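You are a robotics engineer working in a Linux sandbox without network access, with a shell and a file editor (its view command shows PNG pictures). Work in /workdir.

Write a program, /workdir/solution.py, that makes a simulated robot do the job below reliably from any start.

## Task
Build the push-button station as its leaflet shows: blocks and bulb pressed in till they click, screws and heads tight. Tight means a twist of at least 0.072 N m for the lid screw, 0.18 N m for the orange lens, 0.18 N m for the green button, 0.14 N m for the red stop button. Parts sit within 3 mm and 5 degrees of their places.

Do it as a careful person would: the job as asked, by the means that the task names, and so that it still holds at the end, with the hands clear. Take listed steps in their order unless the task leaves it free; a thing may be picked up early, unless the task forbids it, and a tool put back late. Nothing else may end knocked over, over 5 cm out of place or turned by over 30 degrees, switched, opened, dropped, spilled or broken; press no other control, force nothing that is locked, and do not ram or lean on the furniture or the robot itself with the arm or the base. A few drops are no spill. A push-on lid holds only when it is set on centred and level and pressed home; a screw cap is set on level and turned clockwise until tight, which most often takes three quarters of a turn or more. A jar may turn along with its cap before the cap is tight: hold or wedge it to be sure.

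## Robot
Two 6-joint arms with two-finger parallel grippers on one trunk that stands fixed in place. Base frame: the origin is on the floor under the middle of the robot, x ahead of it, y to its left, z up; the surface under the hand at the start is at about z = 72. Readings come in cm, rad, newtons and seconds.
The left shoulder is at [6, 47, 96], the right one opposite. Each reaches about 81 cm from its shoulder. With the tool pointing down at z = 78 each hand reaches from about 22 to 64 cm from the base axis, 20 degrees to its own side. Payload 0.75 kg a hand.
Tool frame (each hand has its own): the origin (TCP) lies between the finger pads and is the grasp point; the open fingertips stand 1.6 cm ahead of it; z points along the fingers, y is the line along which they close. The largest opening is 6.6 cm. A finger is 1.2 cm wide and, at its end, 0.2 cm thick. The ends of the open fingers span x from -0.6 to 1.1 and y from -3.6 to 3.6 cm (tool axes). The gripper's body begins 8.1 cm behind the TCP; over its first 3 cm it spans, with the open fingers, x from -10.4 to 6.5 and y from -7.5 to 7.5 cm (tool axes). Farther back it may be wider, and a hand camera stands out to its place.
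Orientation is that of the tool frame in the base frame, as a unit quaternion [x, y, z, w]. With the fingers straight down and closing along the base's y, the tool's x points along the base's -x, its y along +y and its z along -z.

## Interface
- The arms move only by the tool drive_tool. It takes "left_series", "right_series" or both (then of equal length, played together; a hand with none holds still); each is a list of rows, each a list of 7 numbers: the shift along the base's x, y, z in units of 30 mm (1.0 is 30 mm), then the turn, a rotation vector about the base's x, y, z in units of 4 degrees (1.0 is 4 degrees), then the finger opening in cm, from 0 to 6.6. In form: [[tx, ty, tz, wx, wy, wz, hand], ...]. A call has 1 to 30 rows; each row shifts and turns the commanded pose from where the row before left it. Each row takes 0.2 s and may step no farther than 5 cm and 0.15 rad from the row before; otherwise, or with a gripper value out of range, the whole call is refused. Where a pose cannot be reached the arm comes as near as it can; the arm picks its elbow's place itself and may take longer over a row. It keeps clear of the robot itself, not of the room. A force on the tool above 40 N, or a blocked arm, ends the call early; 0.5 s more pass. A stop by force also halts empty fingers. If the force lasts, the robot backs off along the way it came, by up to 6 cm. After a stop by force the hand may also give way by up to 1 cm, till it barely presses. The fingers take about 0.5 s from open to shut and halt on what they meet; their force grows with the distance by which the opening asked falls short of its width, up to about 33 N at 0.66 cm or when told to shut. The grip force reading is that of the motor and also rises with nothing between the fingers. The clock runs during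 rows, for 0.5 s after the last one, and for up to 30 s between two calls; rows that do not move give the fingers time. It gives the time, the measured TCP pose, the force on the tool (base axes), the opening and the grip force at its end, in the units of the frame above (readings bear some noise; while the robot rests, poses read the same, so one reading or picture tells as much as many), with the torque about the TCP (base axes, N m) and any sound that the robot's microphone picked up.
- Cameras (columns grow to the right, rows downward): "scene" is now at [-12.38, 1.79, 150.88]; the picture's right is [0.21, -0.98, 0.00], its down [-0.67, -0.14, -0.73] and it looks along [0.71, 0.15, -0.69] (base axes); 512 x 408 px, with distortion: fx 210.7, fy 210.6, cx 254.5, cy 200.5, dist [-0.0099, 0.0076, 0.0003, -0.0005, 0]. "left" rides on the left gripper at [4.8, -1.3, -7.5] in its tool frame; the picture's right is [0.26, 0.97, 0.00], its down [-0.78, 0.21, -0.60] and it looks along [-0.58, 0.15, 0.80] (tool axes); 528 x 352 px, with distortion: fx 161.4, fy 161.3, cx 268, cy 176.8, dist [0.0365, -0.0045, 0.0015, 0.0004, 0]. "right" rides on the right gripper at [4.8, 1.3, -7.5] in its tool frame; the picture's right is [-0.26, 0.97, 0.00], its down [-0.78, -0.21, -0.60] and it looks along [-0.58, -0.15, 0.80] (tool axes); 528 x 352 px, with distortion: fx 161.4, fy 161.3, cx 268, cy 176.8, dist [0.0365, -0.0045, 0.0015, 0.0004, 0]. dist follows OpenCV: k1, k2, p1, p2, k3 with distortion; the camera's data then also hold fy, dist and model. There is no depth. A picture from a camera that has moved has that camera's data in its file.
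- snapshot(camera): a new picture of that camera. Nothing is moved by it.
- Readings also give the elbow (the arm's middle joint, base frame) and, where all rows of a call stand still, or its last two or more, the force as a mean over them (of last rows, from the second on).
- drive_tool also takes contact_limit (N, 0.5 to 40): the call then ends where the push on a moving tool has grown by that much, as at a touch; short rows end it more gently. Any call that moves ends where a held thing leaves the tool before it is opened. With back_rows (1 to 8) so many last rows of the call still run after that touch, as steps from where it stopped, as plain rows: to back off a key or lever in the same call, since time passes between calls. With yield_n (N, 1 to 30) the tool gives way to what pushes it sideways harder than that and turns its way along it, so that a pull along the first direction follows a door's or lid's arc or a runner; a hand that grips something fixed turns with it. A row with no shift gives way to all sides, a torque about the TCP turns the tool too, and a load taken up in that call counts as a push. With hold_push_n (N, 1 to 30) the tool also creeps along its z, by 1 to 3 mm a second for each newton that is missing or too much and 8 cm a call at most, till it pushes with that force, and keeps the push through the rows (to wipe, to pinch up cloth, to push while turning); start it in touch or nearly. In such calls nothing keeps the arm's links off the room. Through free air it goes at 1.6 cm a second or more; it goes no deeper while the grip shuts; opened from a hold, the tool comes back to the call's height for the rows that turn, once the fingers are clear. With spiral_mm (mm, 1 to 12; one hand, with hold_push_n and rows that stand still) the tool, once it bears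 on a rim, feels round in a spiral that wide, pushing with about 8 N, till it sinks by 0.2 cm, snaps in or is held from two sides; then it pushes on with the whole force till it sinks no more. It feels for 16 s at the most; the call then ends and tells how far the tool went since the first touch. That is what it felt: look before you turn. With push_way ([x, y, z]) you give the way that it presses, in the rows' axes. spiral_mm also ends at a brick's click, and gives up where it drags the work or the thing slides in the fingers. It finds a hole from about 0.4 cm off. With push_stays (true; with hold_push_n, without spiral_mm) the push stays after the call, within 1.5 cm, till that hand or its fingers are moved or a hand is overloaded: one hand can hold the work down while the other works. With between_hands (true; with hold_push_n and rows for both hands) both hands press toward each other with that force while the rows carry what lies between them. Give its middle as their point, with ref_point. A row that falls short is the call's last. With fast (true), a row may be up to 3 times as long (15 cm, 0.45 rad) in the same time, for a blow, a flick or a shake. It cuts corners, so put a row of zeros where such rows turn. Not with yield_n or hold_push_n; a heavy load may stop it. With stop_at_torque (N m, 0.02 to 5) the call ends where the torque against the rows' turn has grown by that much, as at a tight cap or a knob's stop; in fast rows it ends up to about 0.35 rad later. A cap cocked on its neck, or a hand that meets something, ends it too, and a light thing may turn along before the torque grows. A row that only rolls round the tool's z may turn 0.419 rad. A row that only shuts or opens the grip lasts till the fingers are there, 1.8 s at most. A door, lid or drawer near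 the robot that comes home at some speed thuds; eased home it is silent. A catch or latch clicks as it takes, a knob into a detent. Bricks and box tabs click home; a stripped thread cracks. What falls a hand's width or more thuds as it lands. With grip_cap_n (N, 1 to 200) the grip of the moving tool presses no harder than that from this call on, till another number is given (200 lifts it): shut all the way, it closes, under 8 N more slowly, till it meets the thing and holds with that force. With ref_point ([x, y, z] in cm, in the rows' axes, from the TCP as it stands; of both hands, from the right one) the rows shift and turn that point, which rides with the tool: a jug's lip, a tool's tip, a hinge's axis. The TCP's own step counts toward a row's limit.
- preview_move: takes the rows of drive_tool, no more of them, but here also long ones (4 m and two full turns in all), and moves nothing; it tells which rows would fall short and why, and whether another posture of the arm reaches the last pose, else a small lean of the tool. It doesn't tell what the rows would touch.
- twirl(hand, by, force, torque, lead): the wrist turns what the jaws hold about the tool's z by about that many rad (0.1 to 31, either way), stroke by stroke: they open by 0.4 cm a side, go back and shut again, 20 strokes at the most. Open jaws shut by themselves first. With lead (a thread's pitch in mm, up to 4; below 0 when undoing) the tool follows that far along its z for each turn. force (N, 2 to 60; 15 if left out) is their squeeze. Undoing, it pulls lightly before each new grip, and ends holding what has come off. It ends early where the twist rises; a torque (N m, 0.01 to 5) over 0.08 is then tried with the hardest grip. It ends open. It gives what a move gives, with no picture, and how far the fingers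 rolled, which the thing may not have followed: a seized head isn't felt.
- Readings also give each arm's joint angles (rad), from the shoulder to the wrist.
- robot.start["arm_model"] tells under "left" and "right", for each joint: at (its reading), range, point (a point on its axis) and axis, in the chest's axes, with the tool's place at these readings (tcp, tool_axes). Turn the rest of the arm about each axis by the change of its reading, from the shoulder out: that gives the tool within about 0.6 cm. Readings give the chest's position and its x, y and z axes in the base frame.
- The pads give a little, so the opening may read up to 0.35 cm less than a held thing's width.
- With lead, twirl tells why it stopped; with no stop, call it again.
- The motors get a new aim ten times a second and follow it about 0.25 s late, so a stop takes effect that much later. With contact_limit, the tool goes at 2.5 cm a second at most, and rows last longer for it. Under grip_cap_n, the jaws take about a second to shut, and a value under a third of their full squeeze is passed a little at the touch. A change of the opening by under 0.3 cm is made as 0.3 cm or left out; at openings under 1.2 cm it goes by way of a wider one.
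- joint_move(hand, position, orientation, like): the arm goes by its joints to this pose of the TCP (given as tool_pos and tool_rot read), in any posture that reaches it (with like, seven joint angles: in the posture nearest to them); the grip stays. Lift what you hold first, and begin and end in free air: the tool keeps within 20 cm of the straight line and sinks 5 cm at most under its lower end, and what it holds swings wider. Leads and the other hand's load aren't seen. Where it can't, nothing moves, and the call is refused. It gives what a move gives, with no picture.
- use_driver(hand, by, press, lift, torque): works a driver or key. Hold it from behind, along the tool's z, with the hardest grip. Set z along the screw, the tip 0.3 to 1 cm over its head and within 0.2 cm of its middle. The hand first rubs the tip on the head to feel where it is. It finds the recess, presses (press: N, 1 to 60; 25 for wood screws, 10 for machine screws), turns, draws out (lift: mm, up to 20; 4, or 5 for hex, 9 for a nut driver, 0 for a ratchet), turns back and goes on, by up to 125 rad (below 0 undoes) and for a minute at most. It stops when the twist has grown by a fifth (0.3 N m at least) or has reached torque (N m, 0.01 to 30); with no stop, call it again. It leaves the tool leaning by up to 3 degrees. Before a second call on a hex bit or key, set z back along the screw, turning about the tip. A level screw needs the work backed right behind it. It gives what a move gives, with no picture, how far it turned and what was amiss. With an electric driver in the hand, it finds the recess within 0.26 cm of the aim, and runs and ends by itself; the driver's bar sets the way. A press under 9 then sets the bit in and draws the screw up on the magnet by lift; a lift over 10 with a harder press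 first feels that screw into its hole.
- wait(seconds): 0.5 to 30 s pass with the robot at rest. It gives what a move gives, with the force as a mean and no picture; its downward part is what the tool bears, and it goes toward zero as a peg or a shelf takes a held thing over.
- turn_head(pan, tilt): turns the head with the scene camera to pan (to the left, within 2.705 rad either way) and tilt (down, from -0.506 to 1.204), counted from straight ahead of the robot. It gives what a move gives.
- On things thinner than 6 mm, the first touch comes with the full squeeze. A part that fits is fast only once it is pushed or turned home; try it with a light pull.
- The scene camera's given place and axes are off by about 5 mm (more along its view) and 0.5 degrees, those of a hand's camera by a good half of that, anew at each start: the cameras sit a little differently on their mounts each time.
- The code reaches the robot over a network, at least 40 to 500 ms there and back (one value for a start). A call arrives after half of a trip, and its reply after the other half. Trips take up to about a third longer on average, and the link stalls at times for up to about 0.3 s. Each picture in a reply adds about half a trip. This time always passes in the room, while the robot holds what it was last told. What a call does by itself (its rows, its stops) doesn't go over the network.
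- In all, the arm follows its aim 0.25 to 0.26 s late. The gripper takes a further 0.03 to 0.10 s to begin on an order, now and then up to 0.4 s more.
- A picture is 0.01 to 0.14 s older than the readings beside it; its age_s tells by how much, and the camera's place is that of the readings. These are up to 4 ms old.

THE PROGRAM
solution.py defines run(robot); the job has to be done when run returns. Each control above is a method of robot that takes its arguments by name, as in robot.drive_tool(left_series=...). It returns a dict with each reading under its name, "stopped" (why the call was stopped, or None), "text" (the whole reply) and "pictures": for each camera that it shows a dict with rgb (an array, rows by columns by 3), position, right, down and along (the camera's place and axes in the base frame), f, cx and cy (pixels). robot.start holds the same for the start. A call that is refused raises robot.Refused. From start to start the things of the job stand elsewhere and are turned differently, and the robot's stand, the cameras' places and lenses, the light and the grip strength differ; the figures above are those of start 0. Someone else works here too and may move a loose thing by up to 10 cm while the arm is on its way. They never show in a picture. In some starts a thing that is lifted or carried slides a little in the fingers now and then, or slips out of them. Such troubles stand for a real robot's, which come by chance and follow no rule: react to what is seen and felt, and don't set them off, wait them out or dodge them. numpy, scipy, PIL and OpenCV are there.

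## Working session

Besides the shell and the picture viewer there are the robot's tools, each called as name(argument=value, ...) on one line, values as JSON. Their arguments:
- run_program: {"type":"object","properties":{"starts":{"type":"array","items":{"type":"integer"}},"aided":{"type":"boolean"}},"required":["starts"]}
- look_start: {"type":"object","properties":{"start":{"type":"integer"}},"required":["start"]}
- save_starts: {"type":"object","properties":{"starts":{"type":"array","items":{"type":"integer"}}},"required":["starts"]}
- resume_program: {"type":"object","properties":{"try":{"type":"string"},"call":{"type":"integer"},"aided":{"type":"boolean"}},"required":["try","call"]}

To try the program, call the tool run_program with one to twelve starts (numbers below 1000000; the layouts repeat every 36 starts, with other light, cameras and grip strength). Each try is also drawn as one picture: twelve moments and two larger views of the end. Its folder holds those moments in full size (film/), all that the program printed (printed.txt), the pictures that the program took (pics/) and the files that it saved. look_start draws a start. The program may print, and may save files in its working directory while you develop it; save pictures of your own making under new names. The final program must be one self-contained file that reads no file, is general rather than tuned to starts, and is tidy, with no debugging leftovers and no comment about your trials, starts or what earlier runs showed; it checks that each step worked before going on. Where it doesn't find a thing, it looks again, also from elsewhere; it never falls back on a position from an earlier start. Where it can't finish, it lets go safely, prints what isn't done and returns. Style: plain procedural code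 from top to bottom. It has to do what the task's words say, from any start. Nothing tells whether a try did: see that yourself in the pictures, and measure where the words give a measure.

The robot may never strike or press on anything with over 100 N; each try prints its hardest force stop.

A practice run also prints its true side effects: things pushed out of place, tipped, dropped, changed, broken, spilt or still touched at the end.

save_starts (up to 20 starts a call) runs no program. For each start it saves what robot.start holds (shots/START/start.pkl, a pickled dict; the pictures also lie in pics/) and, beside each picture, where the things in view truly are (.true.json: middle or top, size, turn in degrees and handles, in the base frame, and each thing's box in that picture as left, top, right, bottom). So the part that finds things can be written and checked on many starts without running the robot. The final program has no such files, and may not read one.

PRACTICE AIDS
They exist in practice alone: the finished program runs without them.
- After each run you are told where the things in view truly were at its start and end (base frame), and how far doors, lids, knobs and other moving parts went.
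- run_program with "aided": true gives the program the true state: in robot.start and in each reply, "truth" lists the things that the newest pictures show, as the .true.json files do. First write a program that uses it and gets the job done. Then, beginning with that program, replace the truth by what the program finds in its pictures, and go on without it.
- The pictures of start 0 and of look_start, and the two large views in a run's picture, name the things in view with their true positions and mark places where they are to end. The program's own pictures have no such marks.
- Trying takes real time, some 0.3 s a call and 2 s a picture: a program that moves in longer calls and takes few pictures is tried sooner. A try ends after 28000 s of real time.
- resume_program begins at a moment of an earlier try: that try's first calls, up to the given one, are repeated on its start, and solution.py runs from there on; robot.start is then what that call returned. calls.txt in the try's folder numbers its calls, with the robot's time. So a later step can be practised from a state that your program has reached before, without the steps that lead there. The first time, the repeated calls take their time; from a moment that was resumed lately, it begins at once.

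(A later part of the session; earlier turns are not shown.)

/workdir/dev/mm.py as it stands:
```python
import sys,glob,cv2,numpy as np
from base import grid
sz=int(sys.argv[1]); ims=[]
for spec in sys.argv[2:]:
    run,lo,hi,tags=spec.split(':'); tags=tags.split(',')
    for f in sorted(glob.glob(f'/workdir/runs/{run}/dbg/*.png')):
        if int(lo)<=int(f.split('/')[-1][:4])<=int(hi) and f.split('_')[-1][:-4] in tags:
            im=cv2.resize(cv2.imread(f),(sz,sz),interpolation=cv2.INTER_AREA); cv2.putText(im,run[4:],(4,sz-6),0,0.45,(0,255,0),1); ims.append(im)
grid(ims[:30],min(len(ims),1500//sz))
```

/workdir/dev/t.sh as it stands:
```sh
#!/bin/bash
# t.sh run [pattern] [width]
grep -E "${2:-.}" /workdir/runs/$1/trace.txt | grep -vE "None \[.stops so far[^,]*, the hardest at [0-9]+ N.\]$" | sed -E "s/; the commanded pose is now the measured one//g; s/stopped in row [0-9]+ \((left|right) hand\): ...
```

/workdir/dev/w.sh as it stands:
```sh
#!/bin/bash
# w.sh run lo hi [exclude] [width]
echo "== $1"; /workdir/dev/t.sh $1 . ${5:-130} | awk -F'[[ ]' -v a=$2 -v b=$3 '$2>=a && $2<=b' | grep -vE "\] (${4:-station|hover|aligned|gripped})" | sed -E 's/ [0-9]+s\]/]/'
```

View /workdir/v/a.png

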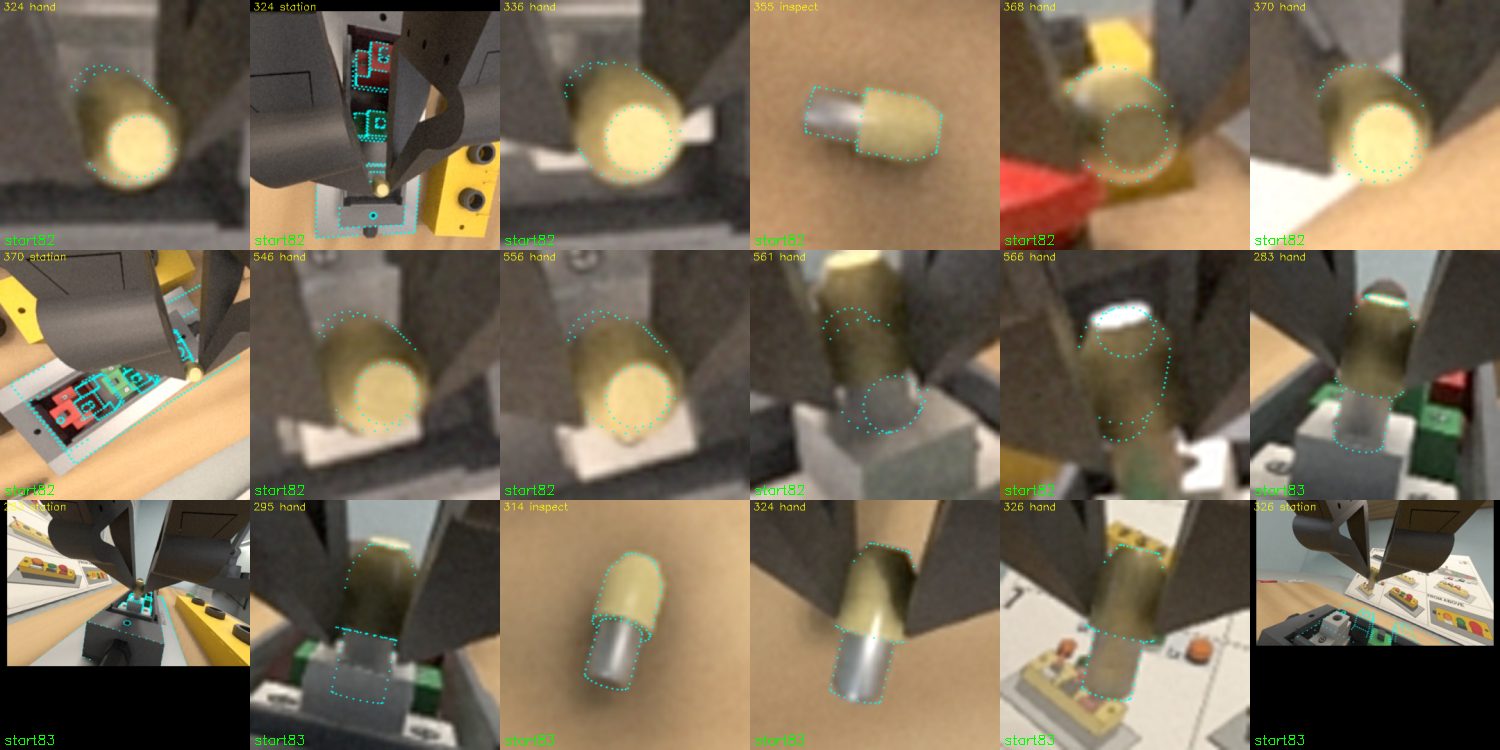

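```bash
cd /workdir && dev/w.sh 050_start73 852 866 "hover" 200; dev/w.sh 050_start76 878 890 "hover" 200;  dev/w.sh 050_start76 1157 1182 "hover" 200; dev/w.sh 050_start81 950 992 "hover" 210; dev/w.sh 050_start74 1150 1375 "hover|station" 200; dev/w.sh 050_start77 1560 1625 "hover" 140
```

```text
== 050_start73
[855] stood [.511 -.028 -.064] [44. -12. 72.89] [-.6 .4 8.]
[858] swung [-2.04 -1.42 7.] [-.084 -.162 -.41 .009 .002 -.017]
[860] hand .514 [.558 .002 -.504 -.004 -.034 .023] 3.16
[860] slant [-.005 .014 .] [.039 -.008 -.999] [.236 .078 16.956] 3.16
[862] hand .51 [-.005 .015 -.021 -.01 -.005 .025] 3.16
[862] station .734 [-.041 -.023 -.049 -.001 .004 .008]
[864] ['left hand out of reach, approached as far as the arm can: row 12 (row 12: joint 6 at its end (1 is at the shoulder); short by .4 cm and .035 rad)']
[864] SETBACK the left arm stopped: out of reach
[866] ['left hand out of reach, approached as far as the arm can: row 2 (row 2: joint 6 at its end (1 is at the shoulder); short by .9 cm and .0 rad)']
== 050_start76
[879] stood [.533 .28 .023] [37. -29. 72.89] [.2 .2 13.1]
[882] swung [-.7 -.07 9.25] [.461 .447 -.053 -.001 .005 -.007]
[884] hand .53 [.021 -.004 -.039 -.001 .014 .008] 3.14
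[884] slant [.003 .02 .] [.036 .002 -.999] [.33 -.054 16.899] 3.14
[887] hand .51 [.02 -.001 -.028 -.002 -.007 .002] 3.14
[887] station .697 [-.001 .01 -.07 .002 -. .01]
[888] ['left hand out of reach, approached as far as the arm can: row 29 (row 29: joint 6 at its end (1 is at the shoulder); short by 1.2 cm and .052 rad)']
[888] SETBACK the left arm stopped: out of reach
== 050_start76
[1157] ['left hand out of reach, approached as far as the arm can: row 30 (row 30: joint 6 at its end (1 is at the shoulder); short by .8 cm and .035 rad)']
[1157] SETBACK the left arm stopped: out of reach
[1161] hand .558 [-.005 -.001 .013 -.001 . -.004] 3.11
[1161] slant [-.005 -.852 .006] [.027 -.009 -1.] [.261 .114 17.14] 3.11
[1169] stood [.542 .329 .056] [37. -29. 72.89] [-1.7 -.5 15.3]
[1172] swung [-.74 . 7.41] [-.134 .025 -.348 -.004 .009 -.001]
[1174] hand .533 [-.603 .007 .186 .009 -.073 -.016] 3.14
[1174] slant [.006 -.134 -.007] [-.676 .008 -.737] [11.4 -.149 12.662] 3.14
[1178] SETBACK the right hand has met something on its way down
[1180] hand .546 [.018 -.003 -.002 .001 .004 -.002] 3.14
[1180] slant [.007 -.13 -.008] [-.678 .009 -.735] [11.458 -.183 12.62] 3.14
== 050_start81
[951] stood [.403 .243 .092] [42. -22. 72.89] [.9 .4 13.]
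[954] swung [-1.45 -1.04 6.31] [.275 .078 -.054 -.002 .003 .001]
[956] hand .522 [.027 -.012 .004 -.001 .022 -.024] 3.1
[956] slant [-.005 .006 .] [.033 -.008 -.999] [.109 .08 17.165] 3.1
[959] hand .502 [-.003 .017 -.028 .001 .005 -.02] 3.1
[959] station .677 [-.102 .12 -.068 -.001 -.001 .002]
[961] ['left hand out of reach, approached as far as the arm can: row 11 (row 11: joint 6 at its end (1 is at the shoulder); short by .5 cm and .035 rad)']
[961] SETBACK the left arm stopped: out of reach
[963] ['left hand out of reach, approached as far as the arm can: row 2 (row 2: joint 6 at its end (1 is at the shoulder); short by .9 cm and .0 rad)']
[965] hand .491 [-.017 .009 -.013 .002 -.004 -.014] 3.1
[965] slant [-.003 -.861 .003] [.032 -.006 -.999] [.104 .068 17.125] 3.1
[973] stood [.672 .04 .269] [42. -22. 72.89] [.7 -.1 14.7]
[976] swung [-.42 -.02 4.23] [-.358 .058 -.345 -.003 .008 .]
[978] hand .592 [-.423 -.048 .316 .029 -.005 .028] 3.14
[978] slant [-.001 -.082 .001] [-.717 -.003 -.697] [12.119 .018 12.141] 3.14
[979] ['right hand out of reach, approached as far as the arm can: row 9 (row 9: the arm would meet the other arm; short by .9 cm and .017 rad)']
[979] SETBACK the right arm stopped: out of reach
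[981] ['left hand out of reach, approached as far as the arm can: row 1 (row 1: the arm would meet the other arm; short by .8 cm and .0 rad)']
[983] hand .445 [.038 .003 .01 .001 -.034 -.005] 3.14
[983] slant [.002 -.113 -.002] [-.693 .001 -.721] [11.791 -.05 12.546] 3.14
[985] ['right hand out of reach, approached as far as the arm can: row 2 (row 2: the arm would meet the other arm; short by .7 cm and .017 rad)']
[985] SETBACK the right arm stopped: out of reach
[987] ['left hand out of reach, approached as far as the arm can: row 1 (row 1: the arm would meet the other arm; short by .8 cm and .0 rad)']
[989] hand .26 [-.084 -.014 .023 -.002 -.033 -.016] 3.14
[989] slant [.008 -.148 -.01] [-.669 .01 -.743] [11.337 -.22 12.944] 3.14
[991] ['right hand out of reach, approached as far as the arm can: row 2 (row 2: the arm would meet the other arm; short by .4 cm and .0 rad)']
[991] SETBACK the right arm stopped: out of reach
== 050_start74
[1152] hand .748 [-.001 -.025 -.018 -.003 .002 .011] 3.01
[1170] inspect red plate .666 [32.467 7.17 73.303]
[1170] PLAN red plate right True 3.06 [.001 .177 -.984] [.174 .004 -.985]
[1180] grip 2.99 3.06 [-.125 -.084 -.032 .003 . -.007]
[1182] hand .687 [.008 -.052 .099 -.005 -.007 -.013] 2.99
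[1184] hand .71 [.029 -.011 -.083 .004 .013 -.009] 2.99
[1186] hand .669 [-.006 .059 .06 .007 -.014 .028] 2.99
[1189] aligned red plate 0 [-.007 .055 1.177 .001 .003 .009]
[1191] lower .364 [-.022 .031 .616 -.003 .005 .008] [-.7 .2 1.7]
[1196] hand .699 [.063 .041 -.069 .006 .018 .017] 2.99
[1196] settled red plate [-.089 .06 .067 -.004 .02 -.01] [-2.3 -1.3 3.2]
[1205] check red plate .738 [.004 .045 .056 .004 .001 .002]
[1205] CHECKPOINT screw the green button on tight cpu 96 real 2940
[1211] check black plate .403 [.012 -.023 -.113 .004 .003 .017]
[1218] check black plate .386 [.024 .004 -.145 -.017 -.095 -.048]
[1225] inspect black plate 0 [31.84 -8.736 79.449]
[1286] survey .751
[1292] inspect black plate .151 [22.153 -8.562 72.539]
[1292] SETBACK the black plate was not found
[1302] inspect black plate .152 [22.153 -8.562 72.539]
[1364] survey .777
[1370] inspect black plate .275 [22.234 -8.496 72.657]
[1371] ["right hand out of reach, approached as far as the arm can: row 25 (row 25: the arm would meet the robot's body; short by .6 cm and .017 rad)"]
[1371] SETBACK the right arm stopped: out of reach
== 050_start77
[1565] station .658 [-.121 -.104 .035 -.003 .001 -.009]
[1571] gripped [-.138 .015 .073] [-.08 -.3 1.8] 3.64
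[1572] the torque grew by the amount asked [' the torque grew by the amount asked']
[1573] turned red stop button .112 4.804 -.6 [-.4 .9 -.6] 3.65 [(81.1, 83.0)]
[1579] station .67 [-.148 -.177 .019 -.002 .002 -.015]
[1585] gripped [.055 .016 .016] [.32 -1.38 5.88] 3.65
[1586] the torque grew by the amount asked [' the torque grew by the amount asked']
[1587] turned red stop button .175 .034 -.53 [-.4 .4 -.3] 3.65 [(81.1, 83.0)]
[1597] station .611 [-.022 -.046 .004 -.003 .005 .009]
[1597] station .593 [.002 -.05 .025 -.003 .007 .011]
[1597] station .692 [.025 -.004 .019 -.002 .002 .006]
[1597] check red stop button .677 [-.079 -.093 .087 -.035 .04 .005]
[1603] station .584 [-.062 -.028 .032 -.002 .007 .004]
[1603] station .631 [-.04 -.042 .008 -.002 .007 .006]
[1603] station .652 [-.024 -.017 .018 -.001 .003 .001]
[1603] check red plate .477 [-.047 -.031 .045 .031 .028 -.148]
[1606] station .615 [-.04 -.011 .056 -.002 .009 .005]
[1612] gripped [-.013 -.013 .042] [-.67 .19 7.41] 3.65
[1613] the held thing left the tool [' the held thing left the tool']
[1614] turned red stop button 1 inf .01 [.7 .5 .7] .0 [(81.2, 83.0)]
[1620] station .165 [-.506 -.578 -.005 .003 .016 .135]
[1620] SETBACK the case is not where it was
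```

```bash
cd /workdir && dev/t.sh 050_start77 "red plate|red stop" 150 | tail -22; dev/t.sh 050_start74 "black plate|thud" 150 | head -12; cd dev; python mm.py 250 050_start74:1040:1225:check 050_start77:1400:1620:check 050_start77:1620:1620:station
```

```text
[1193 2109s] CHECKPOINT fit the red plate cpu 103 real 2462
[1200 2130s] inspect red plate .632 [43.913 32.713 73.129]
[1200 2130s] PLAN red plate left False 1.13 [.003 -.181 -.984] [.15 -.087 -.985]
[1233 2185s] inspect red plate .615 [36.309 3.436 73.61]
[1233 2185s] PLAN red plate right True 3.06 [.002 .005 -1.] [. . -1.]
[1257 2232s] aligned red plate 0 [-.001 .037 1.19 .002 -. .005]
[1264 2237s] settled red plate [-.064 -.024 .055 -.008 .016 .011] [-.3 .6 2.3]
[1273 2251s] check red plate .702 [-.032 .009 -.019 .009 .018 -.014]
[1502 2681s] CHECKPOINT screw the red stop button on tight cpu 129 real 3151
[1508 2696s] check red plate .703 [.001 .023 -.024 .02 .019 -.014]
[1514 2714s] inspect red stop button .672 [32.928 -39.844 74.318]
[1514 2714s] PLAN red stop button right True 3.76 [-.167 -.049 -.985] [-.116 -.129 -.985]
[1530 2737s] aligned red stop button 0 [.015 -.009 .983 -.001 .002 -.]
[1538 2743s] settled red stop button [-.037 -.026 .315 -.007 .008 -.001] [-.1 -1. 14.9]
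[1547 2758s] check red stop button .653 [-.072 -.062 .332 -.023 .025 -.008]
[1559 2784s] turned red stop button .112 inf .06 [-1.7 -1.4 7.] 3.65 [(81.1, -6.0)]
[1573 2815s] turned red stop button .112 4.804 -.6 [-.4 .9 -.6] 3.65 [(81.1, 83.0)]
[1587 2835s] turned red stop button .175 .034 -.53 [-.4 .4 -.3] 3.65 [(81.1, 83.0)]
[1597 2852s] check red stop button .677 [-.079 -.093 .087 -.035 .04 .005]
[1603 2866s] check red plate .477 [-.047 -.031 .045 .031 .028 -.148]
[1614 2892s] turned red stop button 1 inf .01 [.7 .5 .7] .0 [(81.2, 83.0)]
[2006 3614s] FAILED screw the red stop button on tight
[422 896s] berth [-8.3 -14. .] ['red stop button', 'orange lens', 'black plate']
[482 1021s] inspect black plate .475 [26.283 13.809 73.323]
[482 1021s] PLAN black plate left True 1.13 [-.147 -.098 -.984] [-.15 .087 -.985]
[983 2109s] CHECKPOINT fit the black plate cpu 78 real 2428
[990 2127s] inspect black plate .596 [44.341 24.806 73.566]
[990 2127s] PLAN black plate left True 3.06 [.243 .435 -.867] [.5 .004 -.866]
[1018 2193s] aligned black plate 0 [-.007 -.042 1.269 .005 .014 -.024]
[1031 2218s] aligned black plate 1 [.025 -.005 1.262 -.006 .012 -.022]
[1039 2226s] settled black plate [. . .033 -. . -.] [. -1.6 7.2]
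[1048 2243s] check black plate .609 [.001 -.031 -.004 -.014 .016 -.019]
[1211 2591s] check black plate .403 [.012 -.023 -.113 .004 .003 .017]
[1218 2615s] check black plate .386 [.024 .004 -.145 -.017 -.095 -.048]
```

View /workdir/v/a.png

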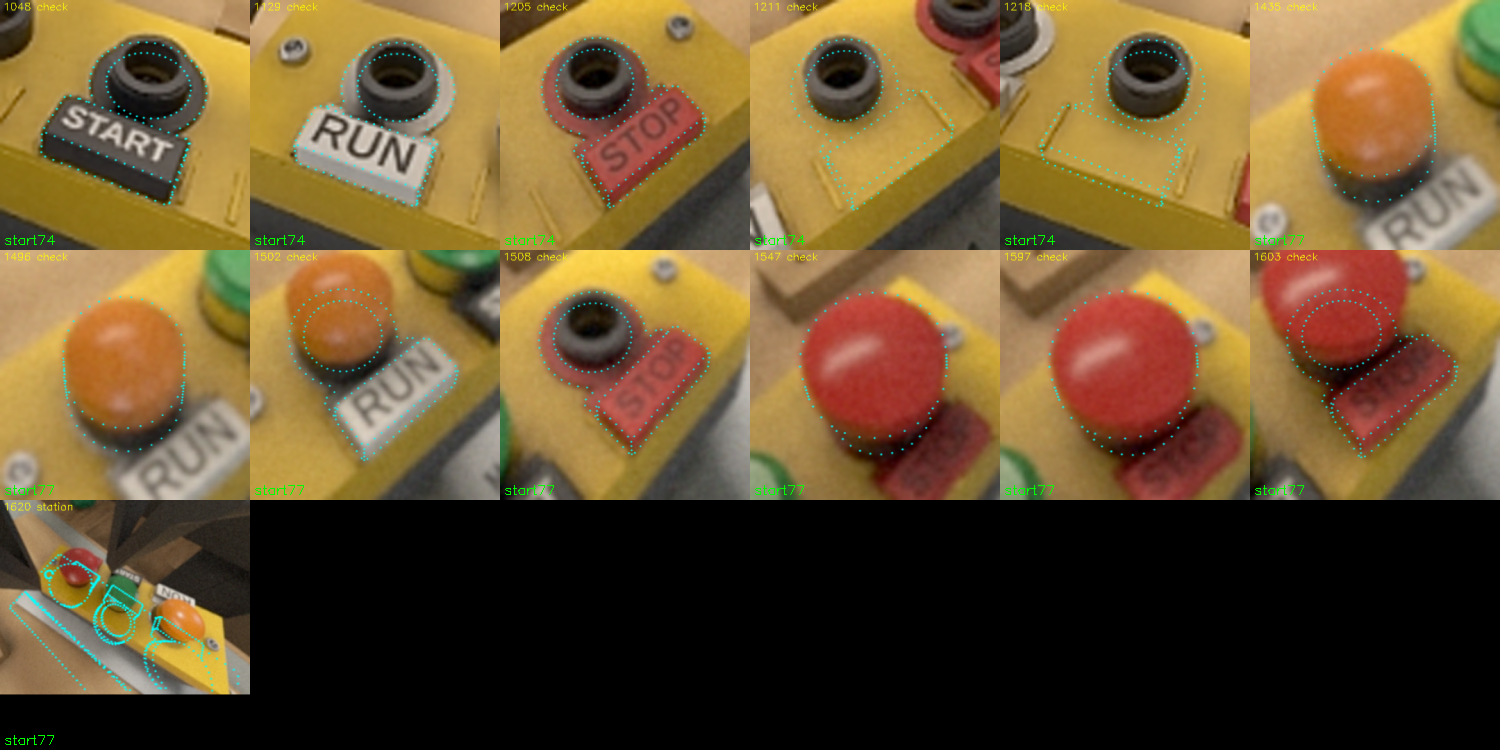

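```bash
cd /workdir && wc -l src/* && cat src/00_head.py src/10_geometry.py src/25_kit.py
```

```text
     9 src/00_head.py
   115 src/10_geometry.py
    86 src/20_shapes.py
    89 src/25_kit.py
    71 src/27_parts.py
   166 src/30_vision.py
   231 src/40_arm.py
    80 src/45_room.py
   221 src/50_survey.py
   312 src/60_finding.py
   133 src/70_planning.py
   183 src/80_handling.py
   204 src/85_fitting.py
    81 src/86_tightening.py
    97 src/87_station.py
   144 src/88_driver.py
    74 src/90_run.py
  2296 total
"""Builds the push-button station: blocks, bulb, lid, screws, legend plates and heads, in the leaflet's order."""

from itertools import product
from math import acos, atan2, cos, hypot, pi, radians, sin

import cv2
import numpy as np
from scipy.spatial import ConvexHull
from scipy.spatial.transform import Rotation
# ---------------------------------------------------------------- poses and arm geometry

X, Y, Z = np.eye(3)
DOWN = np.diag([-1.0, 1.0, -1.0])
SIDE = {"left": 1.0, "right": -1.0}
UPPER_ARM, FOREARM, HAND = np.array([5.955, 0.0, 30.0]), 30.0, 19.975
JOINT_LOW = np.array([-3.054, -1.815, 0.035, -3.054, -1.832, -3.054])
JOINT_HIGH = np.array([3.054, 1.2217, 3.106, 3.054, 2.199, 3.054])


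def unit(v):
    return np.asarray(v, float) / (np.linalg.norm(v, axis=-1, keepdims=True) + 1e-12)


def rot_x(a):
    return np.array([[1, 0, 0], [0, cos(a), -sin(a)], [0, sin(a), cos(a)]])


def rot_y(a):
    return np.array([[cos(a), 0, sin(a)], [0, 1, 0], [-sin(a), 0, cos(a)]])


def rot_z(a):
    return np.array([[cos(a), -sin(a), 0], [sin(a), cos(a), 0], [0, 0, 1]])


def rot(vector):
    return cv2.Rodrigues(np.asarray(vector, float))[0]


def rot_vector(R):
    return Rotation.from_matrix(R).as_rotvec()


def pose(R=np.eye(3), p=(0, 0, 0)):
    T = np.eye(4)
    T[:3, :3], T[:3, 3] = R, p
    return T


def shift(p):
    return pose(p=p)


def standing(x, y, z, yaw=0.0):
    return pose(rot_z(yaw), (x, y, z))


def yaw_of(T):
    return atan2(T[1, 0], T[0, 0])


def levelled(T, z):
    return standing(*T[:2, 3], z, yaw_of(T))


def inverse(T):
    return pose(T[:3, :3].T, -T[:3, :3].T @ T[:3, 3])


def apply(T, points):
    """Points moved by a pose, or by each of a stack of poses."""
    return np.asarray(points, float) @ np.swapaxes(T[..., :3, :3], -1, -2) + (T[:3, 3] if T.ndim == 2 else T[:, None, :3, 3])


def nudge(T, step):
    """T shifted by step[:3] and turned about its own origin by step[3:]."""
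    return pose(rot(step[3:]) @ T[:3, :3], T[:3, 3] + step[:3])


def difference(A, B):
    """The step that nudges B onto A."""
    return np.r_[A[:3, 3] - B[:3, 3], rot_vector(A[:3, :3] @ B[:3, :3].T)]


def shoulder(hand):
    return np.array([6.0, 47.0 * SIDE[hand], 96.0])


def arm_chain(hand, q):
    """The tool pose, and the axis and a point of each joint."""
    way = -SIDE[hand]
    waist = rot_z(way * q[0])
    elbow = shoulder(hand) + waist @ rot_y(q[1]) @ UPPER_ARM
    forearm = waist @ rot_y(q[1] + q[2]) @ rot_z(way * q[3])
    wrist = elbow + FOREARM * forearm[:, 2]
    tool = forearm @ rot_y(q[4]) @ rot_z(way * q[5])
    axes = [way * Z, waist[:, 1], waist[:, 1], way * forearm[:, 2], forearm[:, 1], way * tool[:, 2]]
    points = [shoulder(hand), shoulder(hand), elbow, wrist, wrist, wrist]
    return pose(tool, wrist + HAND * tool[:, 2]), np.array(axes), np.array(points)


def forward(hand, q):
    return arm_chain(hand, q)[0]


def jacobian(hand, q):
    T, axes, points = arm_chain(hand, q)
    return np.vstack([np.cross(axes, T[:3, 3] - points).T, axes.T])


def joints_for(hand, T):
    """Joint angles (elbow up, wrist bent down) for one or many tool poses; beyond reach the arm is straight."""
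    way, upper, bend = -SIDE[hand], hypot(UPPER_ARM[0], UPPER_ARM[2]), atan2(UPPER_ARM[0], UPPER_ARM[2])
    x, y, z = np.moveaxis(T[..., :3, 3] - HAND * T[..., :3, 2] - shoulder(hand), -1, 0)
    fold = np.arccos(np.clip((x * x + y * y + z * z - upper ** 2 - FOREARM ** 2) / (2 * upper * FOREARM), -1, 1))
    heading = np.arctan2(y, x)
    lean = np.arctan2(np.hypot(x, y), z) - np.arctan2(FOREARM * np.sin(fold), upper + FOREARM * np.cos(fold))
    cos_h, sin_h, cos_p, sin_p = (f(a)[..., None] for a in (heading, lean + fold) for f in (np.cos, np.sin))
    outward = cos_h * T[..., 0, :3] + sin_h * T[..., 1, :3]
    under = cos_p * outward - sin_p * T[..., 2, :3]
    aside = cos_h * T[..., 1, :3] - sin_h * T[..., 0, :3]
    along = sin_p * outward + cos_p * T[..., 2, :3]
    return np.stack([way * heading, lean - bend, fold + bend, way * np.arctan2(aside[..., 2], under[..., 2]),
                     np.arccos(along[..., 2].clip(-1, 1)), way * np.arctan2(along[..., 1], -along[..., 0])], axis=-1)
# ---------------------------------------------------------------- the kit and the gripper (cm)
# Each part has its origin in the middle of its foot, z up and x away from the robot, as it sits in the station.

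TABLE, BOARD_TOP = 72.0, 72.9
PITCH, SCREW_SPAN, SEAT_FLOOR, CASE_TOP, LID_TOP, COLLAR_TOP, TOWER_TOP = 4.6, 7.8, 1.1, 3.46, 2.88, 3.86, 3.28
RING, SHANK, SCREW_LENGTH = 0.18, 3.62, 3.98


def block_shape(*extras):
    outline = [(-1.89, 0), (1.89, 0), (1.89, 2.14), (0.89, 2.14), (0.89, TOWER_TOP), (-0.89, TOWER_TOP),
               (-0.89, 2.14), (-1.89, 2.14)]
    return join(moved(prism(outline, (-0.89, 0.89)), pose(rot_x(pi / 2))),
                filler((-1.89, 1.89), (-0.89, 0.89), (0, 2.14)), filler((-0.89, 0.89), (-0.89, 0.89), (2, TOWER_TOP)),
                *extras)


def case_shape():
    shapes = [box((-5.44, 5.44), (-11.44, 11.44), (0, 0.63), 0.5), filler((-1, 1), (8.8, 10.6), (0.8, 3)),
              filler((-2.3, 2.3), (-6.7, 6.7), (0, 1.45)), prism(rectangle((-2.9, 2.9), (-8.8, 8.8)), (0.63, CASE_TOP), 0.5)]
    for side in (1, -1):
        shapes += [filler((2.3 * side, 2.9 * side), (-6.7, 6.7), (0, 3.85)),
                   filler((-2.9, 2.9), (6.7 * side, 8.8 * side), (0, CASE_TOP)),
                   filler((-2, 2), (6.4 * side, 6.7 * side), (3.2, 3.85)),
                   marking(circle(0, SCREW_SPAN * side, 0.28, 10), CASE_TOP)]
    for y in (-PITCH, 0, PITCH):
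        shapes += [marking(rectangle((-a, a), (y - b, y + b)), 1.53, 0.4) for a, b in ((1.92, 0.95), (2.17, 1.19))]
    return join(*shapes)


def lid_shape():
    collar = join(lathe([(1.09, LID_TOP), (1.09, COLLAR_TOP)], (0,), 24, 0.3), marking(circle(0, 0, 0.76), COLLAR_TOP))
    return join(box((-2.9, 2.9), (-8.8, 8.8), (0, LID_TOP), 0.5),
                *[moved(collar, shift(y * Y)) for y in (-PITCH, 0, PITCH)],
                *[marking(circle(0, y, 0.29, 10), LID_TOP) for y in (-SCREW_SPAN, SCREW_SPAN)])


def plate_shape():
    rim, bore = circle(0, 0, 1.56, 40), circle(0, 0, 1.13, 40)
    ring = [hull([(*line[k - j], z) for line in (rim, bore) for j in (0, 2, 4) for z in (0, RING)]) for k in range(0, 40, 4)]
    return join(box((-2.89, -1.76), (-1.53, 1.53), (0, 0.84), 0.2), filler((-1.76, -1.2), (-1.53, 1.53), (0, 0.14)), *ring,
                marking(rim[-15:] + rim[:16], RING, closed=False), marking(bore, RING),
                *[marking([(-1.2, 1.05 * side), (-1.2, 1.53 * side), (-1.76, 1.53 * side)], 0.14, 0.2, False)
                  for side in (1, -1)])


def fingers(gap):
    return join(*[moved(FINGER, np.diag([1.0, side, 1, 1]) @ shift(gap / 2 * Y)) for side in (1, -1)])


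BOARD = join(marking(rectangle((-16.4, 16.4), (-36.88, 36.88)), 0, 1.0), filler((-16.5, 16.5), (-37, 37), (-0.9, -0.01)),
             box((-0.48, 2.5), (-23, -15), (0, 2.38), 0.5))
CASE, LID, PLATE = case_shape(), lid_shape(), plate_shape()
RIBS = join(*[marking([(-2.7, y + aside), (-1.4, y + aside)], LID_TOP + 0.05, closed=False)
              for y in (-PITCH, 0, PITCH) for aside in (-1.72, 1.72)])
SWITCH_BLOCK = block_shape(box((-0.29, 0.29), (-0.29, 0.29), (TOWER_TOP, 3.78)))
LAMP_BLOCK = block_shape(marking(circle(0, 0, 0.49, 16), TOWER_TOP))
BULB = join(lathe([(0.6, 1.05), (0.59, 2.13), (0.36, 2.56)], (0, 2), 24), lathe([(0.44, 0), (0.44, 1.05)], (), 24))
SCREW = join(lathe([(0.42, SHANK), (0.42, 3.9), (0.35, SCREW_LENGTH)], (), 24), lathe([(0.23, 0), (0.23, SHANK)], (), 16))
LENS = join(lathe([(1.46, 1.18), (1.43, 2.04), (0.9, 2.55), (0.3, 2.7)], (0,)), lathe([(1.48, 0), (1.48, 1.18)]))
GREEN_BUTTON = join(lathe([(1.5, 1.12), (1.5, 1.45)], (0,)), lathe([(1.1, 1.45), (1.1, 1.84)], (1,)),
                    lathe([(1.5, 0), (1.5, 1.12)]))
STOP_BUTTON = join(lathe([(1.48, 1.53), (1.88, 1.74), (1.88, 2.46), (1.3, 2.8), (0.3, 2.88)], (0,)),
                   lathe([(1.48, 0), (1.48, 1.53)]))
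SCREWDRIVER = join(lathe([(0.68, 10.2), (1.12, 10.5), (1.32, 11.0), (1.26, 12.72)], (3,), 24, 0.3),
                   lathe([(1.65, 18.9), (1.6, 19.65), (1.2, 20.2), (0.5, 20.4)], (0,), 24, 0.3),
                   lathe([(1.26, 12.72), (1.55, 14.3), (1.62, 15.5), (1.65, 18.9)], (), 24, 0.5),
                   lathe([(0.05, 0), (0.2, 0.35), (0.21, 1.45)], (), 12), lathe([(0.25, 1.45), (0.25, 10.2)], (), 12, 0.4))

SCREW_HOLES = np.array([(1, -16.8, 3), (1, -21.2, 3)])
BULB_HOLDER = filler((-7.5, -4.5), (15.7, 18.7), (0, 0.8))
LABEL = filler((-16.3, -14.8), (-5.8, 5.8), (-0.2, 0.1))
LEAFLET = moved(marking(rectangle((0, 30), (-21, 21)), 0, 1.0), pose(rot_y(radians(-60)), 0.5 * Z))
EASEL = join(*[filler((x - 0.5, 19), (-21.5, 21.5), (0, min(1.75 * x + 5, 27))) for x in np.arange(0, 15, 2.5)])
DECK = filler((-20, 19), (-62, 62), (TABLE, 83.4))
DRIVER_BAY = filler((4, 30), (-55, -12), (0, 1))
FIXTURES = join(BOARD, BULB_HOLDER, LABEL)

PAD_X, FINGER_TIP = 0.32, 1.6
FINGER_LINES = [((0.81, 0, 1.6), (-0.17, 0, 1.6)), ((-0.17, -0.01, 1.6), (-2.52, 0.646, -4.986)),
                ((0.825, 0.227, 1.587), (1.828, 2.365, -3.386)), ((0.214, 0.206, -0.224), (0.984, 0.622, -4.282)),
                ((-1.643, 0.729, -5.591), (1.649, 0.757, -5.576))]
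FINGER = join({"edges": np.vstack([edge_rows(a, b, X, -X, 1, 0.12) for a, b in FINGER_LINES]), "solids": []},
              hull([(0.9, -0.06, 1.66), (-0.27, -0.06, 1.66), (0.9, 0.28, 1.66), (-0.27, 0.28, 1.66), (2.15, 0.5, -4),
                    (1.95, 2.55, -3.7), (-2.75, 0.62, -5.4), (-2.5, 2.7, -5.4), (-1.9, 2.5, -3.6), (2, 0.65, -5.6)]),
              hull([(x, y, z) for x, z in ((1.9, -3.7), (2.8, -4.6), (2.85, -5.4), (2.2, -7.5), (-2.2, -7.5), (-2.6, -5.4))
                    for y in (0.55, 2.8)]))
RAIL = filler((-2, 1.5), (-8, 8), (-9, -6.7))
MOUNT = {"left": pose(rot_z(radians(75.16)) @ rot_x(radians(-36.62)), (4.93, -1.35, -7.43)),
         "right": pose(rot_z(radians(104.84)) @ rot_x(radians(-36.64)), (4.86, 1.16, -7.48))}
```

```bash
cd /workdir && cat src/40_arm.py src/45_room.py
```

```text
# ---------------------------------------------------------------- the arms: readings, errors and fine motion
# An arm's "errors" are the shift (3) and tilt (2) of its base, its joint offsets (6) and its camera's offset (6).

ERROR_SPREAD = np.r_[0.5, 0.5, 0.4, np.radians([0.5, 0.5, 0.8, 0.7, 0.7, 3, 3, 3]), 0.3, 0.3, 0.5, np.radians([0.3] * 3)]
FRICTION = np.array([5.2, 12, 7, 2, 3, 5]) / 1000
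SAG = np.array([0, 0.40, 0.52, 0.8, 1.0, 0]) / 1000
STIFFNESS = np.array([43, 250, 227, 78, 60, 10.4])


class Setback(Exception):
    """A step did not work and has to be begun again."""


def new_arm(hand):
    return {"hand": hand, "errors": np.zeros(17), "play": np.zeros(6), "opening": 6.6, "aim": None, "synced": False,
            "holds": None, "in hand": None, "as gripped": None, "shunned": []}


def base_of(hand, errors):
    return shift(shoulder(hand) + errors[:3]) @ pose(rot([*errors[3:5], 0])) @ shift(-shoulder(hand))


def tool_at(hand, errors, q):
    return base_of(hand, errors) @ forward(hand, q + errors[5:11])


def camera_at(hand, errors, q):
    return tool_at(hand, errors, q) @ nudge(MOUNT[hand], errors[11:17])


def tool_pose(arm, q=None):
    """Where the tool truly is at the joint readings q, or now."""
    return tool_at(arm["hand"], arm["errors"], arm["q"] if q is None else q)


def readings_for(arm, T):
    """The joint readings at which the tool truly is at T."""
    return joints_for(arm["hand"], inverse(base_of(arm["hand"], arm["errors"])) @ T) - arm["errors"][5:11]


def blend(hand, angles, T):
    """Joint angles from two noisy readings of them: the angles themselves and a tool pose."""
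    trust = 1 / np.r_[[0.012] * 3, [0.0008] * 3]
    rows = np.vstack([jacobian(hand, angles) * trust[:, None], np.eye(6) / 0.0005])
    return angles + np.linalg.lstsq(rows, np.r_[difference(T, forward(hand, angles)) * trust, np.zeros(6)], rcond=None)[0]


def take_readings(cell, reply):
    for hand, arm in cell["arms"].items():
        T = pose(Rotation.from_quat(reply[hand + "_tool_rot"]).as_matrix(), reply[hand + "_tool_pos"])
        arm["q"] = blend(hand, np.array(reply[hand + "_joint angles"])[[0, 1, 3, 4, 5, 6]], T)
        arm["gap"] = reply[hand + "_finger_gap"]
        arm["force"] = np.array(reply.get(hand + "_mean force", reply[hand + "_wrist_force"]), float)
        arm["moment"] = np.array(reply[hand + "_moment"], float)
    cell["clicks"] += sum("snap" in line or "click" in line for line in reply["text"].split("\n") if line.startswith("heard"))


def rows_between(hand, start, end):
    """Rows that follow the straight line between two sets of joint angles."""
    roll_only = np.abs(end - start)[:5].max() < 1e-6
    count = 1
    while True:
        poses = [forward(hand, start + (end - start) * k / count) for k in range(count + 1)]
        steps = np.array([difference(b, a) for a, b in zip(poses, poses[1:])])
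        excess = max(np.linalg.norm(steps[:, :3], axis=1).max() / 4.0,
                     np.linalg.norm(steps[:, 3:], axis=1).max() / (0.4 if roll_only else 0.145))
        if excess <= 1:
            return np.c_[steps[:, :3] / 3, np.degrees(steps[:, 3:]) / 4].tolist()
        count = max(count + 1, int(count * excess))


def drive(cell, arm, aims, opening=None, **limits):
    """Sends the motors through the joint aims. Returns why the arm stopped early, or None."""
    hand, rows = arm["hand"], []
    if opening is not None:
        arm["opening"] = float(np.clip(opening, 0, 6.6))
    for aim in aims:
        rows += [row + [arm["opening"]] for row in rows_between(hand, arm["aim"], aim)]
        arm["aim"] = aim
    for first in range(0, len(rows), 30):
        reply = cell["robot"].drive_tool(**{hand + "_series": rows[first:first + 30]}, **limits)
        take_readings(cell, reply)
        stop = reply["stopped"] or ("out of reach" if "out of reach" in reply["text"] else None)
        if stop:
            arm["aim"], arm["synced"] = arm["q"].copy(), False
            return stop
    return None


def drive_loosely(cell, arm, way, count, **limits):
    """Shifts the commanded pose several times by a way, and leaves it to the robot how the joints follow."""
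    rows = [[*(way / 3).tolist(), 0, 0, 0, arm["opening"]]] * count
    take_readings(cell, cell["robot"].drive_tool(**{arm["hand"] + "_series": rows}, **limits))
    arm["aim"], arm["synced"] = arm["q"].copy(), False


def wrist_flips(q):
    """Whether the wrist is so straight or so far twisted that it may flip over."""
    return q[4] < 0.12 or abs(q[3]) > 2.5


def sag(hand, q):
    """What has to be added to joint aims to bear the arm's own weight."""
    T, axes, points = arm_chain(hand, q)
    return SAG * (axes * np.cross(apply(T, (0.6, 0, -10.5)) - points, Z)).sum(1)


def synchronise(cell, arm):
    """In free air: gives the motors an aim that is known exactly, where the arm is. A wrist that flips is set right."""
    aim = arm["q"] + sag(arm["hand"], arm["q"])
    if wrist_flips(aim):
        aim = np.r_[aim[:3] - 0.15 * Y, 0, 0.4, 0]
    T = forward(arm["hand"], aim)
    try:
        reply = cell["robot"].joint_move(hand=arm["hand"], position=T[:3, 3].tolist(), like=np.insert(aim, 2, 0).tolist(),
                                         orientation=Rotation.from_matrix(T[:3, :3]).as_quat().tolist())
    except cell["robot"].Refused:
        arm["aim"] = arm["q"].copy() if arm["aim"] is None else arm["aim"]
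        return
    take_readings(cell, reply)
    arm["aim"], arm["synced"] = aim, not reply["stopped"]


def send(cell, arm, aims, opening=None):
    stop = drive(cell, arm, aims, opening)
    if stop:
        raise Setback(f"the {arm['hand']} arm stopped: {stop}")


def aims_along(arm, path, push):
    """The joint aims that take an arm through a path of joint readings, against its weight and its friction, as it pushes."""
    aims = []
    for before, q in zip([arm["q"], *path], path):
        arm["play"] = np.clip(arm["play"] + (q - before) / FRICTION, -1, 1)
        aims.append(q + sag(arm["hand"], q) + FRICTION * arm["play"] + bearing(arm, push, q))
    return aims


def follow(cell, arm, path, opening=None, push=np.zeros(3)):
    send(cell, arm, aims_along(arm, path, push), opening)


def glide(cell, arm, T):
    """Takes the tool to T along a straight line, to within some millimetres."""
    start = tool_pose(arm)
    step = difference(T, start)
    count = int(np.linalg.norm(step[:3]) / 1.5 + np.linalg.norm(step[3:]) / 0.14) + 1
    follow(cell, arm, [readings_for(arm, nudge(start, step * (k + 1) / count)) for k in range(count)])


def shift_command(cell, arm, ways, opening=None):
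    """Shifts the commanded pose by each of the ways, all counted from where it is now."""
    command = forward(arm["hand"], arm["aim"])
    send(cell, arm, [joints_for(arm["hand"], shift(way) @ command) for way in ways], opening)


def relax(cell, arm):
    """Takes the strain off the arm, so that it does not spring aside as the fingers open."""
    send(cell, arm, [arm["q"] + sag(arm["hand"], arm["q"])] * 2)
    arm["play"] = np.zeros(6)


def set_fingers(cell, arm, opening, rows=2):
    send(cell, arm, [arm["aim"]] * rows, opening)


def align(cell, arm, T, point, tolerance, up=Z):
    """In free air: comes down onto T again and again, till a point of the tool is over its place.

    Friction and the coarse steps of the motors spoil small corrections. So each try comes the same way,
    from above and from one side, with the same commanded orientation. Returns by how much the point is off.
    """
    hand, q = arm["hand"], readings_for(arm, T)
    if wrist_flips(q) or wrist_flips(readings_for(arm, shift(2.2 * up) @ T)):
        raise Setback(f"the {hand} wrist would flip")
    aside = unit(np.cross(Z, T[:3, 3] - shoulder(hand)))
    rates = np.linalg.solve(jacobian(hand, q), np.c_[np.r_[-up, 0, 0, 0], np.r_[-aside, 0, 0, 0]])
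    side = 1 if rates[0, 0] * rates[0, 1] >= 0 else -1
    play = (rates @ (1.5, 0.7 * side) / FRICTION).clip(-1, 1)
    command = forward(hand, q + sag(hand, q) + FRICTION * play)
    ways = [2.0 * up, 2.2 * up + 0.8 * side * aside, 2.2 * up + 0.8 * side * aside] + [k * up for k in (2.0, 1.2, 0.7, 0.3, 0)]
    for tries in range(10):
        send(cell, arm, [joints_for(hand, shift(way) @ command) for way in ways])
        arm["play"] = play
        miss = apply(tool_pose(arm), point) - apply(T, point)
        if np.linalg.norm(miss - (miss @ up) * up) < tolerance * (1 + tries / 8) and -0.15 < miss @ up < 0.3:
            break
        if miss @ up > 0.3 and arm["force"] @ up > 14:
            raise Setback(f"the {hand} hand has met something on its way down")
        command = shift(-miss * max(1 - 0.2 * tries, 0.5)) @ command
    return miss


def bears(arm):
    return arm["force"][2] > 4


def lower(cell, arm, point, goal, up=Z, give=0.45, gently=False):
    """Comes down till a point of the tool is level with the goal, or till it bears on something.

    Returns how high above the goal it has stayed.
    """
    height, lost = (apply(tool_pose(arm), point) - goal) @ up, 0
    for _ in range(25):
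        if height < 0.06 or lost > give or (gently and bears(arm)):
            break
        step = np.clip(0.7 * height, 0.14, 0.2 if gently else 0.25 if lost > 0.15 else 0.45)
        shift_command(cell, arm, [-step * up])
        before, height = height, (apply(tool_pose(arm), point) - goal) @ up
        lost = max(0, lost + step - 1.3 * (before - height))
    return height


def bearing(arm, force, q=None):
    """What has to be added to the joint aims for the tool to exert a force (N), at the joint readings q or now."""
    return jacobian(arm["hand"], arm["q"] if q is None else q)[:3].T @ force / 100 / STIFFNESS


def photograph(cell, arm):
    hand = arm["hand"]
    view = view_of(cell["robot"].snapshot(camera=hand)["pictures"][hand])
    view.update(hand=hand, gap=arm["gap"], q=blend(hand, arm["q"], view["camera"] @ inverse(MOUNT[hand])))
    return place_view(view, arm["errors"])


def place_view(view, errors):
    """Puts a hand's picture, and the fingers in it, where they truly were."""
    view["tool"] = tool_at(view["hand"], errors, view["q"])
    view["camera"] = camera_at(view["hand"], errors, view["q"])
    view["solids"] = moved(join(fingers(view["gap"]), RAIL), view["tool"])["solids"]
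    return view
# ---------------------------------------------------------------- what stands in the way
# A relief is a map of the highest thing over each spot of the bench.

MAP_CORNER, MAP_STEP, MAP_SIZE = np.array([10.0, -70.0]), 0.2, (450, 700)
BODY_POINTS = np.array([(x, y, -8.1) for x in np.linspace(-10.4, 6.5, 7) for y in np.linspace(-7.5, 7.5, 6)]
                       + list(product((-10.4, 6.5), (-7.5, 0, 7.5), [-11.1])) + list(product((-5, 5), (-4, 4), [-20])))

RAIL_AND_CAMERAS = np.array([*product((-2.3, 2.3), np.linspace(-7.8, 7.8, 6), (-6.7, -11.1)),
                             *product(np.linspace(-10.6, 6.5, 7), (-2.5, 2.5), (-7.6, -11.1))])


def finger_points(gap):
    return np.array([(x, side * (gap / 2 + y), 1.6 - back)
                     for back in (0, 0.3, 0.6, 1, 1.5, 2.1, 2.8, 3.6, 4.6, 6.2) for side in (1, -1)
                     for x in np.linspace(-0.17 - 0.36 * back, 0.81 + 0.28 * back, 3)
                     for y in (0.1 * back, min(0.22 + 0.43 * back, 2.8))])


def solids_of(cell, name):
    shape, T = {"board": FIXTURES, "case": CASE, "leaflet": EASEL}.get(name) or PARTS[name]["shape"], cell["poses"][name]
    back = inverse(T)
    return [(apply(T, corners), planes @ back) for corners, planes in shape["solids"]]


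def solids_about(cell, without=()):
    """The solids of the robot's deck and of everything that is known to stand on the bench."""
    return [solid for name in cell["poses"] if name not in without for solid in solids_of(cell, name)] + DECK["solids"]


def station_shape(cell):
    return join(CASE, *[moved(PARTS[name]["shape"], T) for name, T in cell["fitted"].items()])


def move_station(cell, T):
    """Notes a new pose of the case, and with it of all that is fitted to it."""
    case = levelled(T, BOARD_TOP)
    cell["poses"].update({name: case @ place for name, place in cell["fitted"].items()}, case=case)


def raised(heights, solids):
    """A relief with some more solids on it."""
    added = np.full(MAP_SIZE, TABLE, np.float32)
    for corners, _ in sorted(solids, key=lambda solid: solid[0][:, 2].max()):
        outline = cv2.convexHull(((corners[:, 1::-1] - MAP_CORNER[::-1]) / MAP_STEP * 16).astype(np.int32))
        cv2.fillConvexPoly(added, outline, corners[:, 2].max(), shift=4)
    return np.maximum(heights, added)


def relief(cell, without=()):
    """The relief as it is ("fine") and with a margin ("wide")."""
    fine = raised(TABLE, solids_about(cell, without))
    return {"fine": fine, "wide": cv2.dilate(fine, cv2.getStructuringElement(cv2.MORPH_ELLIPSE, (17, 17)))}


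def height_at(heights, points):
    cells = np.rint((points[..., :2] - MAP_CORNER) / MAP_STEP).astype(int)
    return heights[cells[..., 0].clip(0, MAP_SIZE[0] - 1), cells[..., 1].clip(0, MAP_SIZE[1] - 1)]


def clearance(heights, T, points):
    """How high above a relief the lowest of some points is, for one pose of them or for many."""
    placed = apply(T, points)
    return (placed[..., 2] - height_at(heights, placed)).min(-1)


def travel(cell, arm, T, opening=None):
    """Takes the tool to T by its joints, lifting it and what it holds over all that lies on the way."""
    if not arm["synced"]:
        synchronise(cell, arm)
    start, end = arm["q"], readings_for(arm, T)
    path = np.linspace(start, end, int((np.abs(end - start) / (0.06, 0.06, 0.1, 0.14, 0.12, 0.14)).max()) + 2)
    cloud = [finger_points(arm["gap"]), BODY_POINTS] + ([] if opening is None else [finger_points(opening)])
    if arm["holds"]:
        cloud.append(apply(arm["in hand"], PARTS[arm["holds"]]["shape"]["edges"][::4, :3]))
    room, tools = relief(cell)["wide"], np.array([tool_pose(arm, q) for q in path])
    lifts = np.pad((1.5 - clearance(room, tools, np.vstack(cloud))).clip(0, 15), 1)
    lifts = np.max([lifts[:-2], lifts[1:-1], lifts[2:]], axis=0)
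    lifts = np.minimum(np.maximum.accumulate(lifts), np.maximum.accumulate(lifts[::-1])[::-1])
    path[:, 1] -= lifts / np.linalg.norm((tools[:, :3, 3] - shoulder(arm["hand"]))[:, :2], axis=1)
    follow(cell, arm, [*path, end], opening)
```

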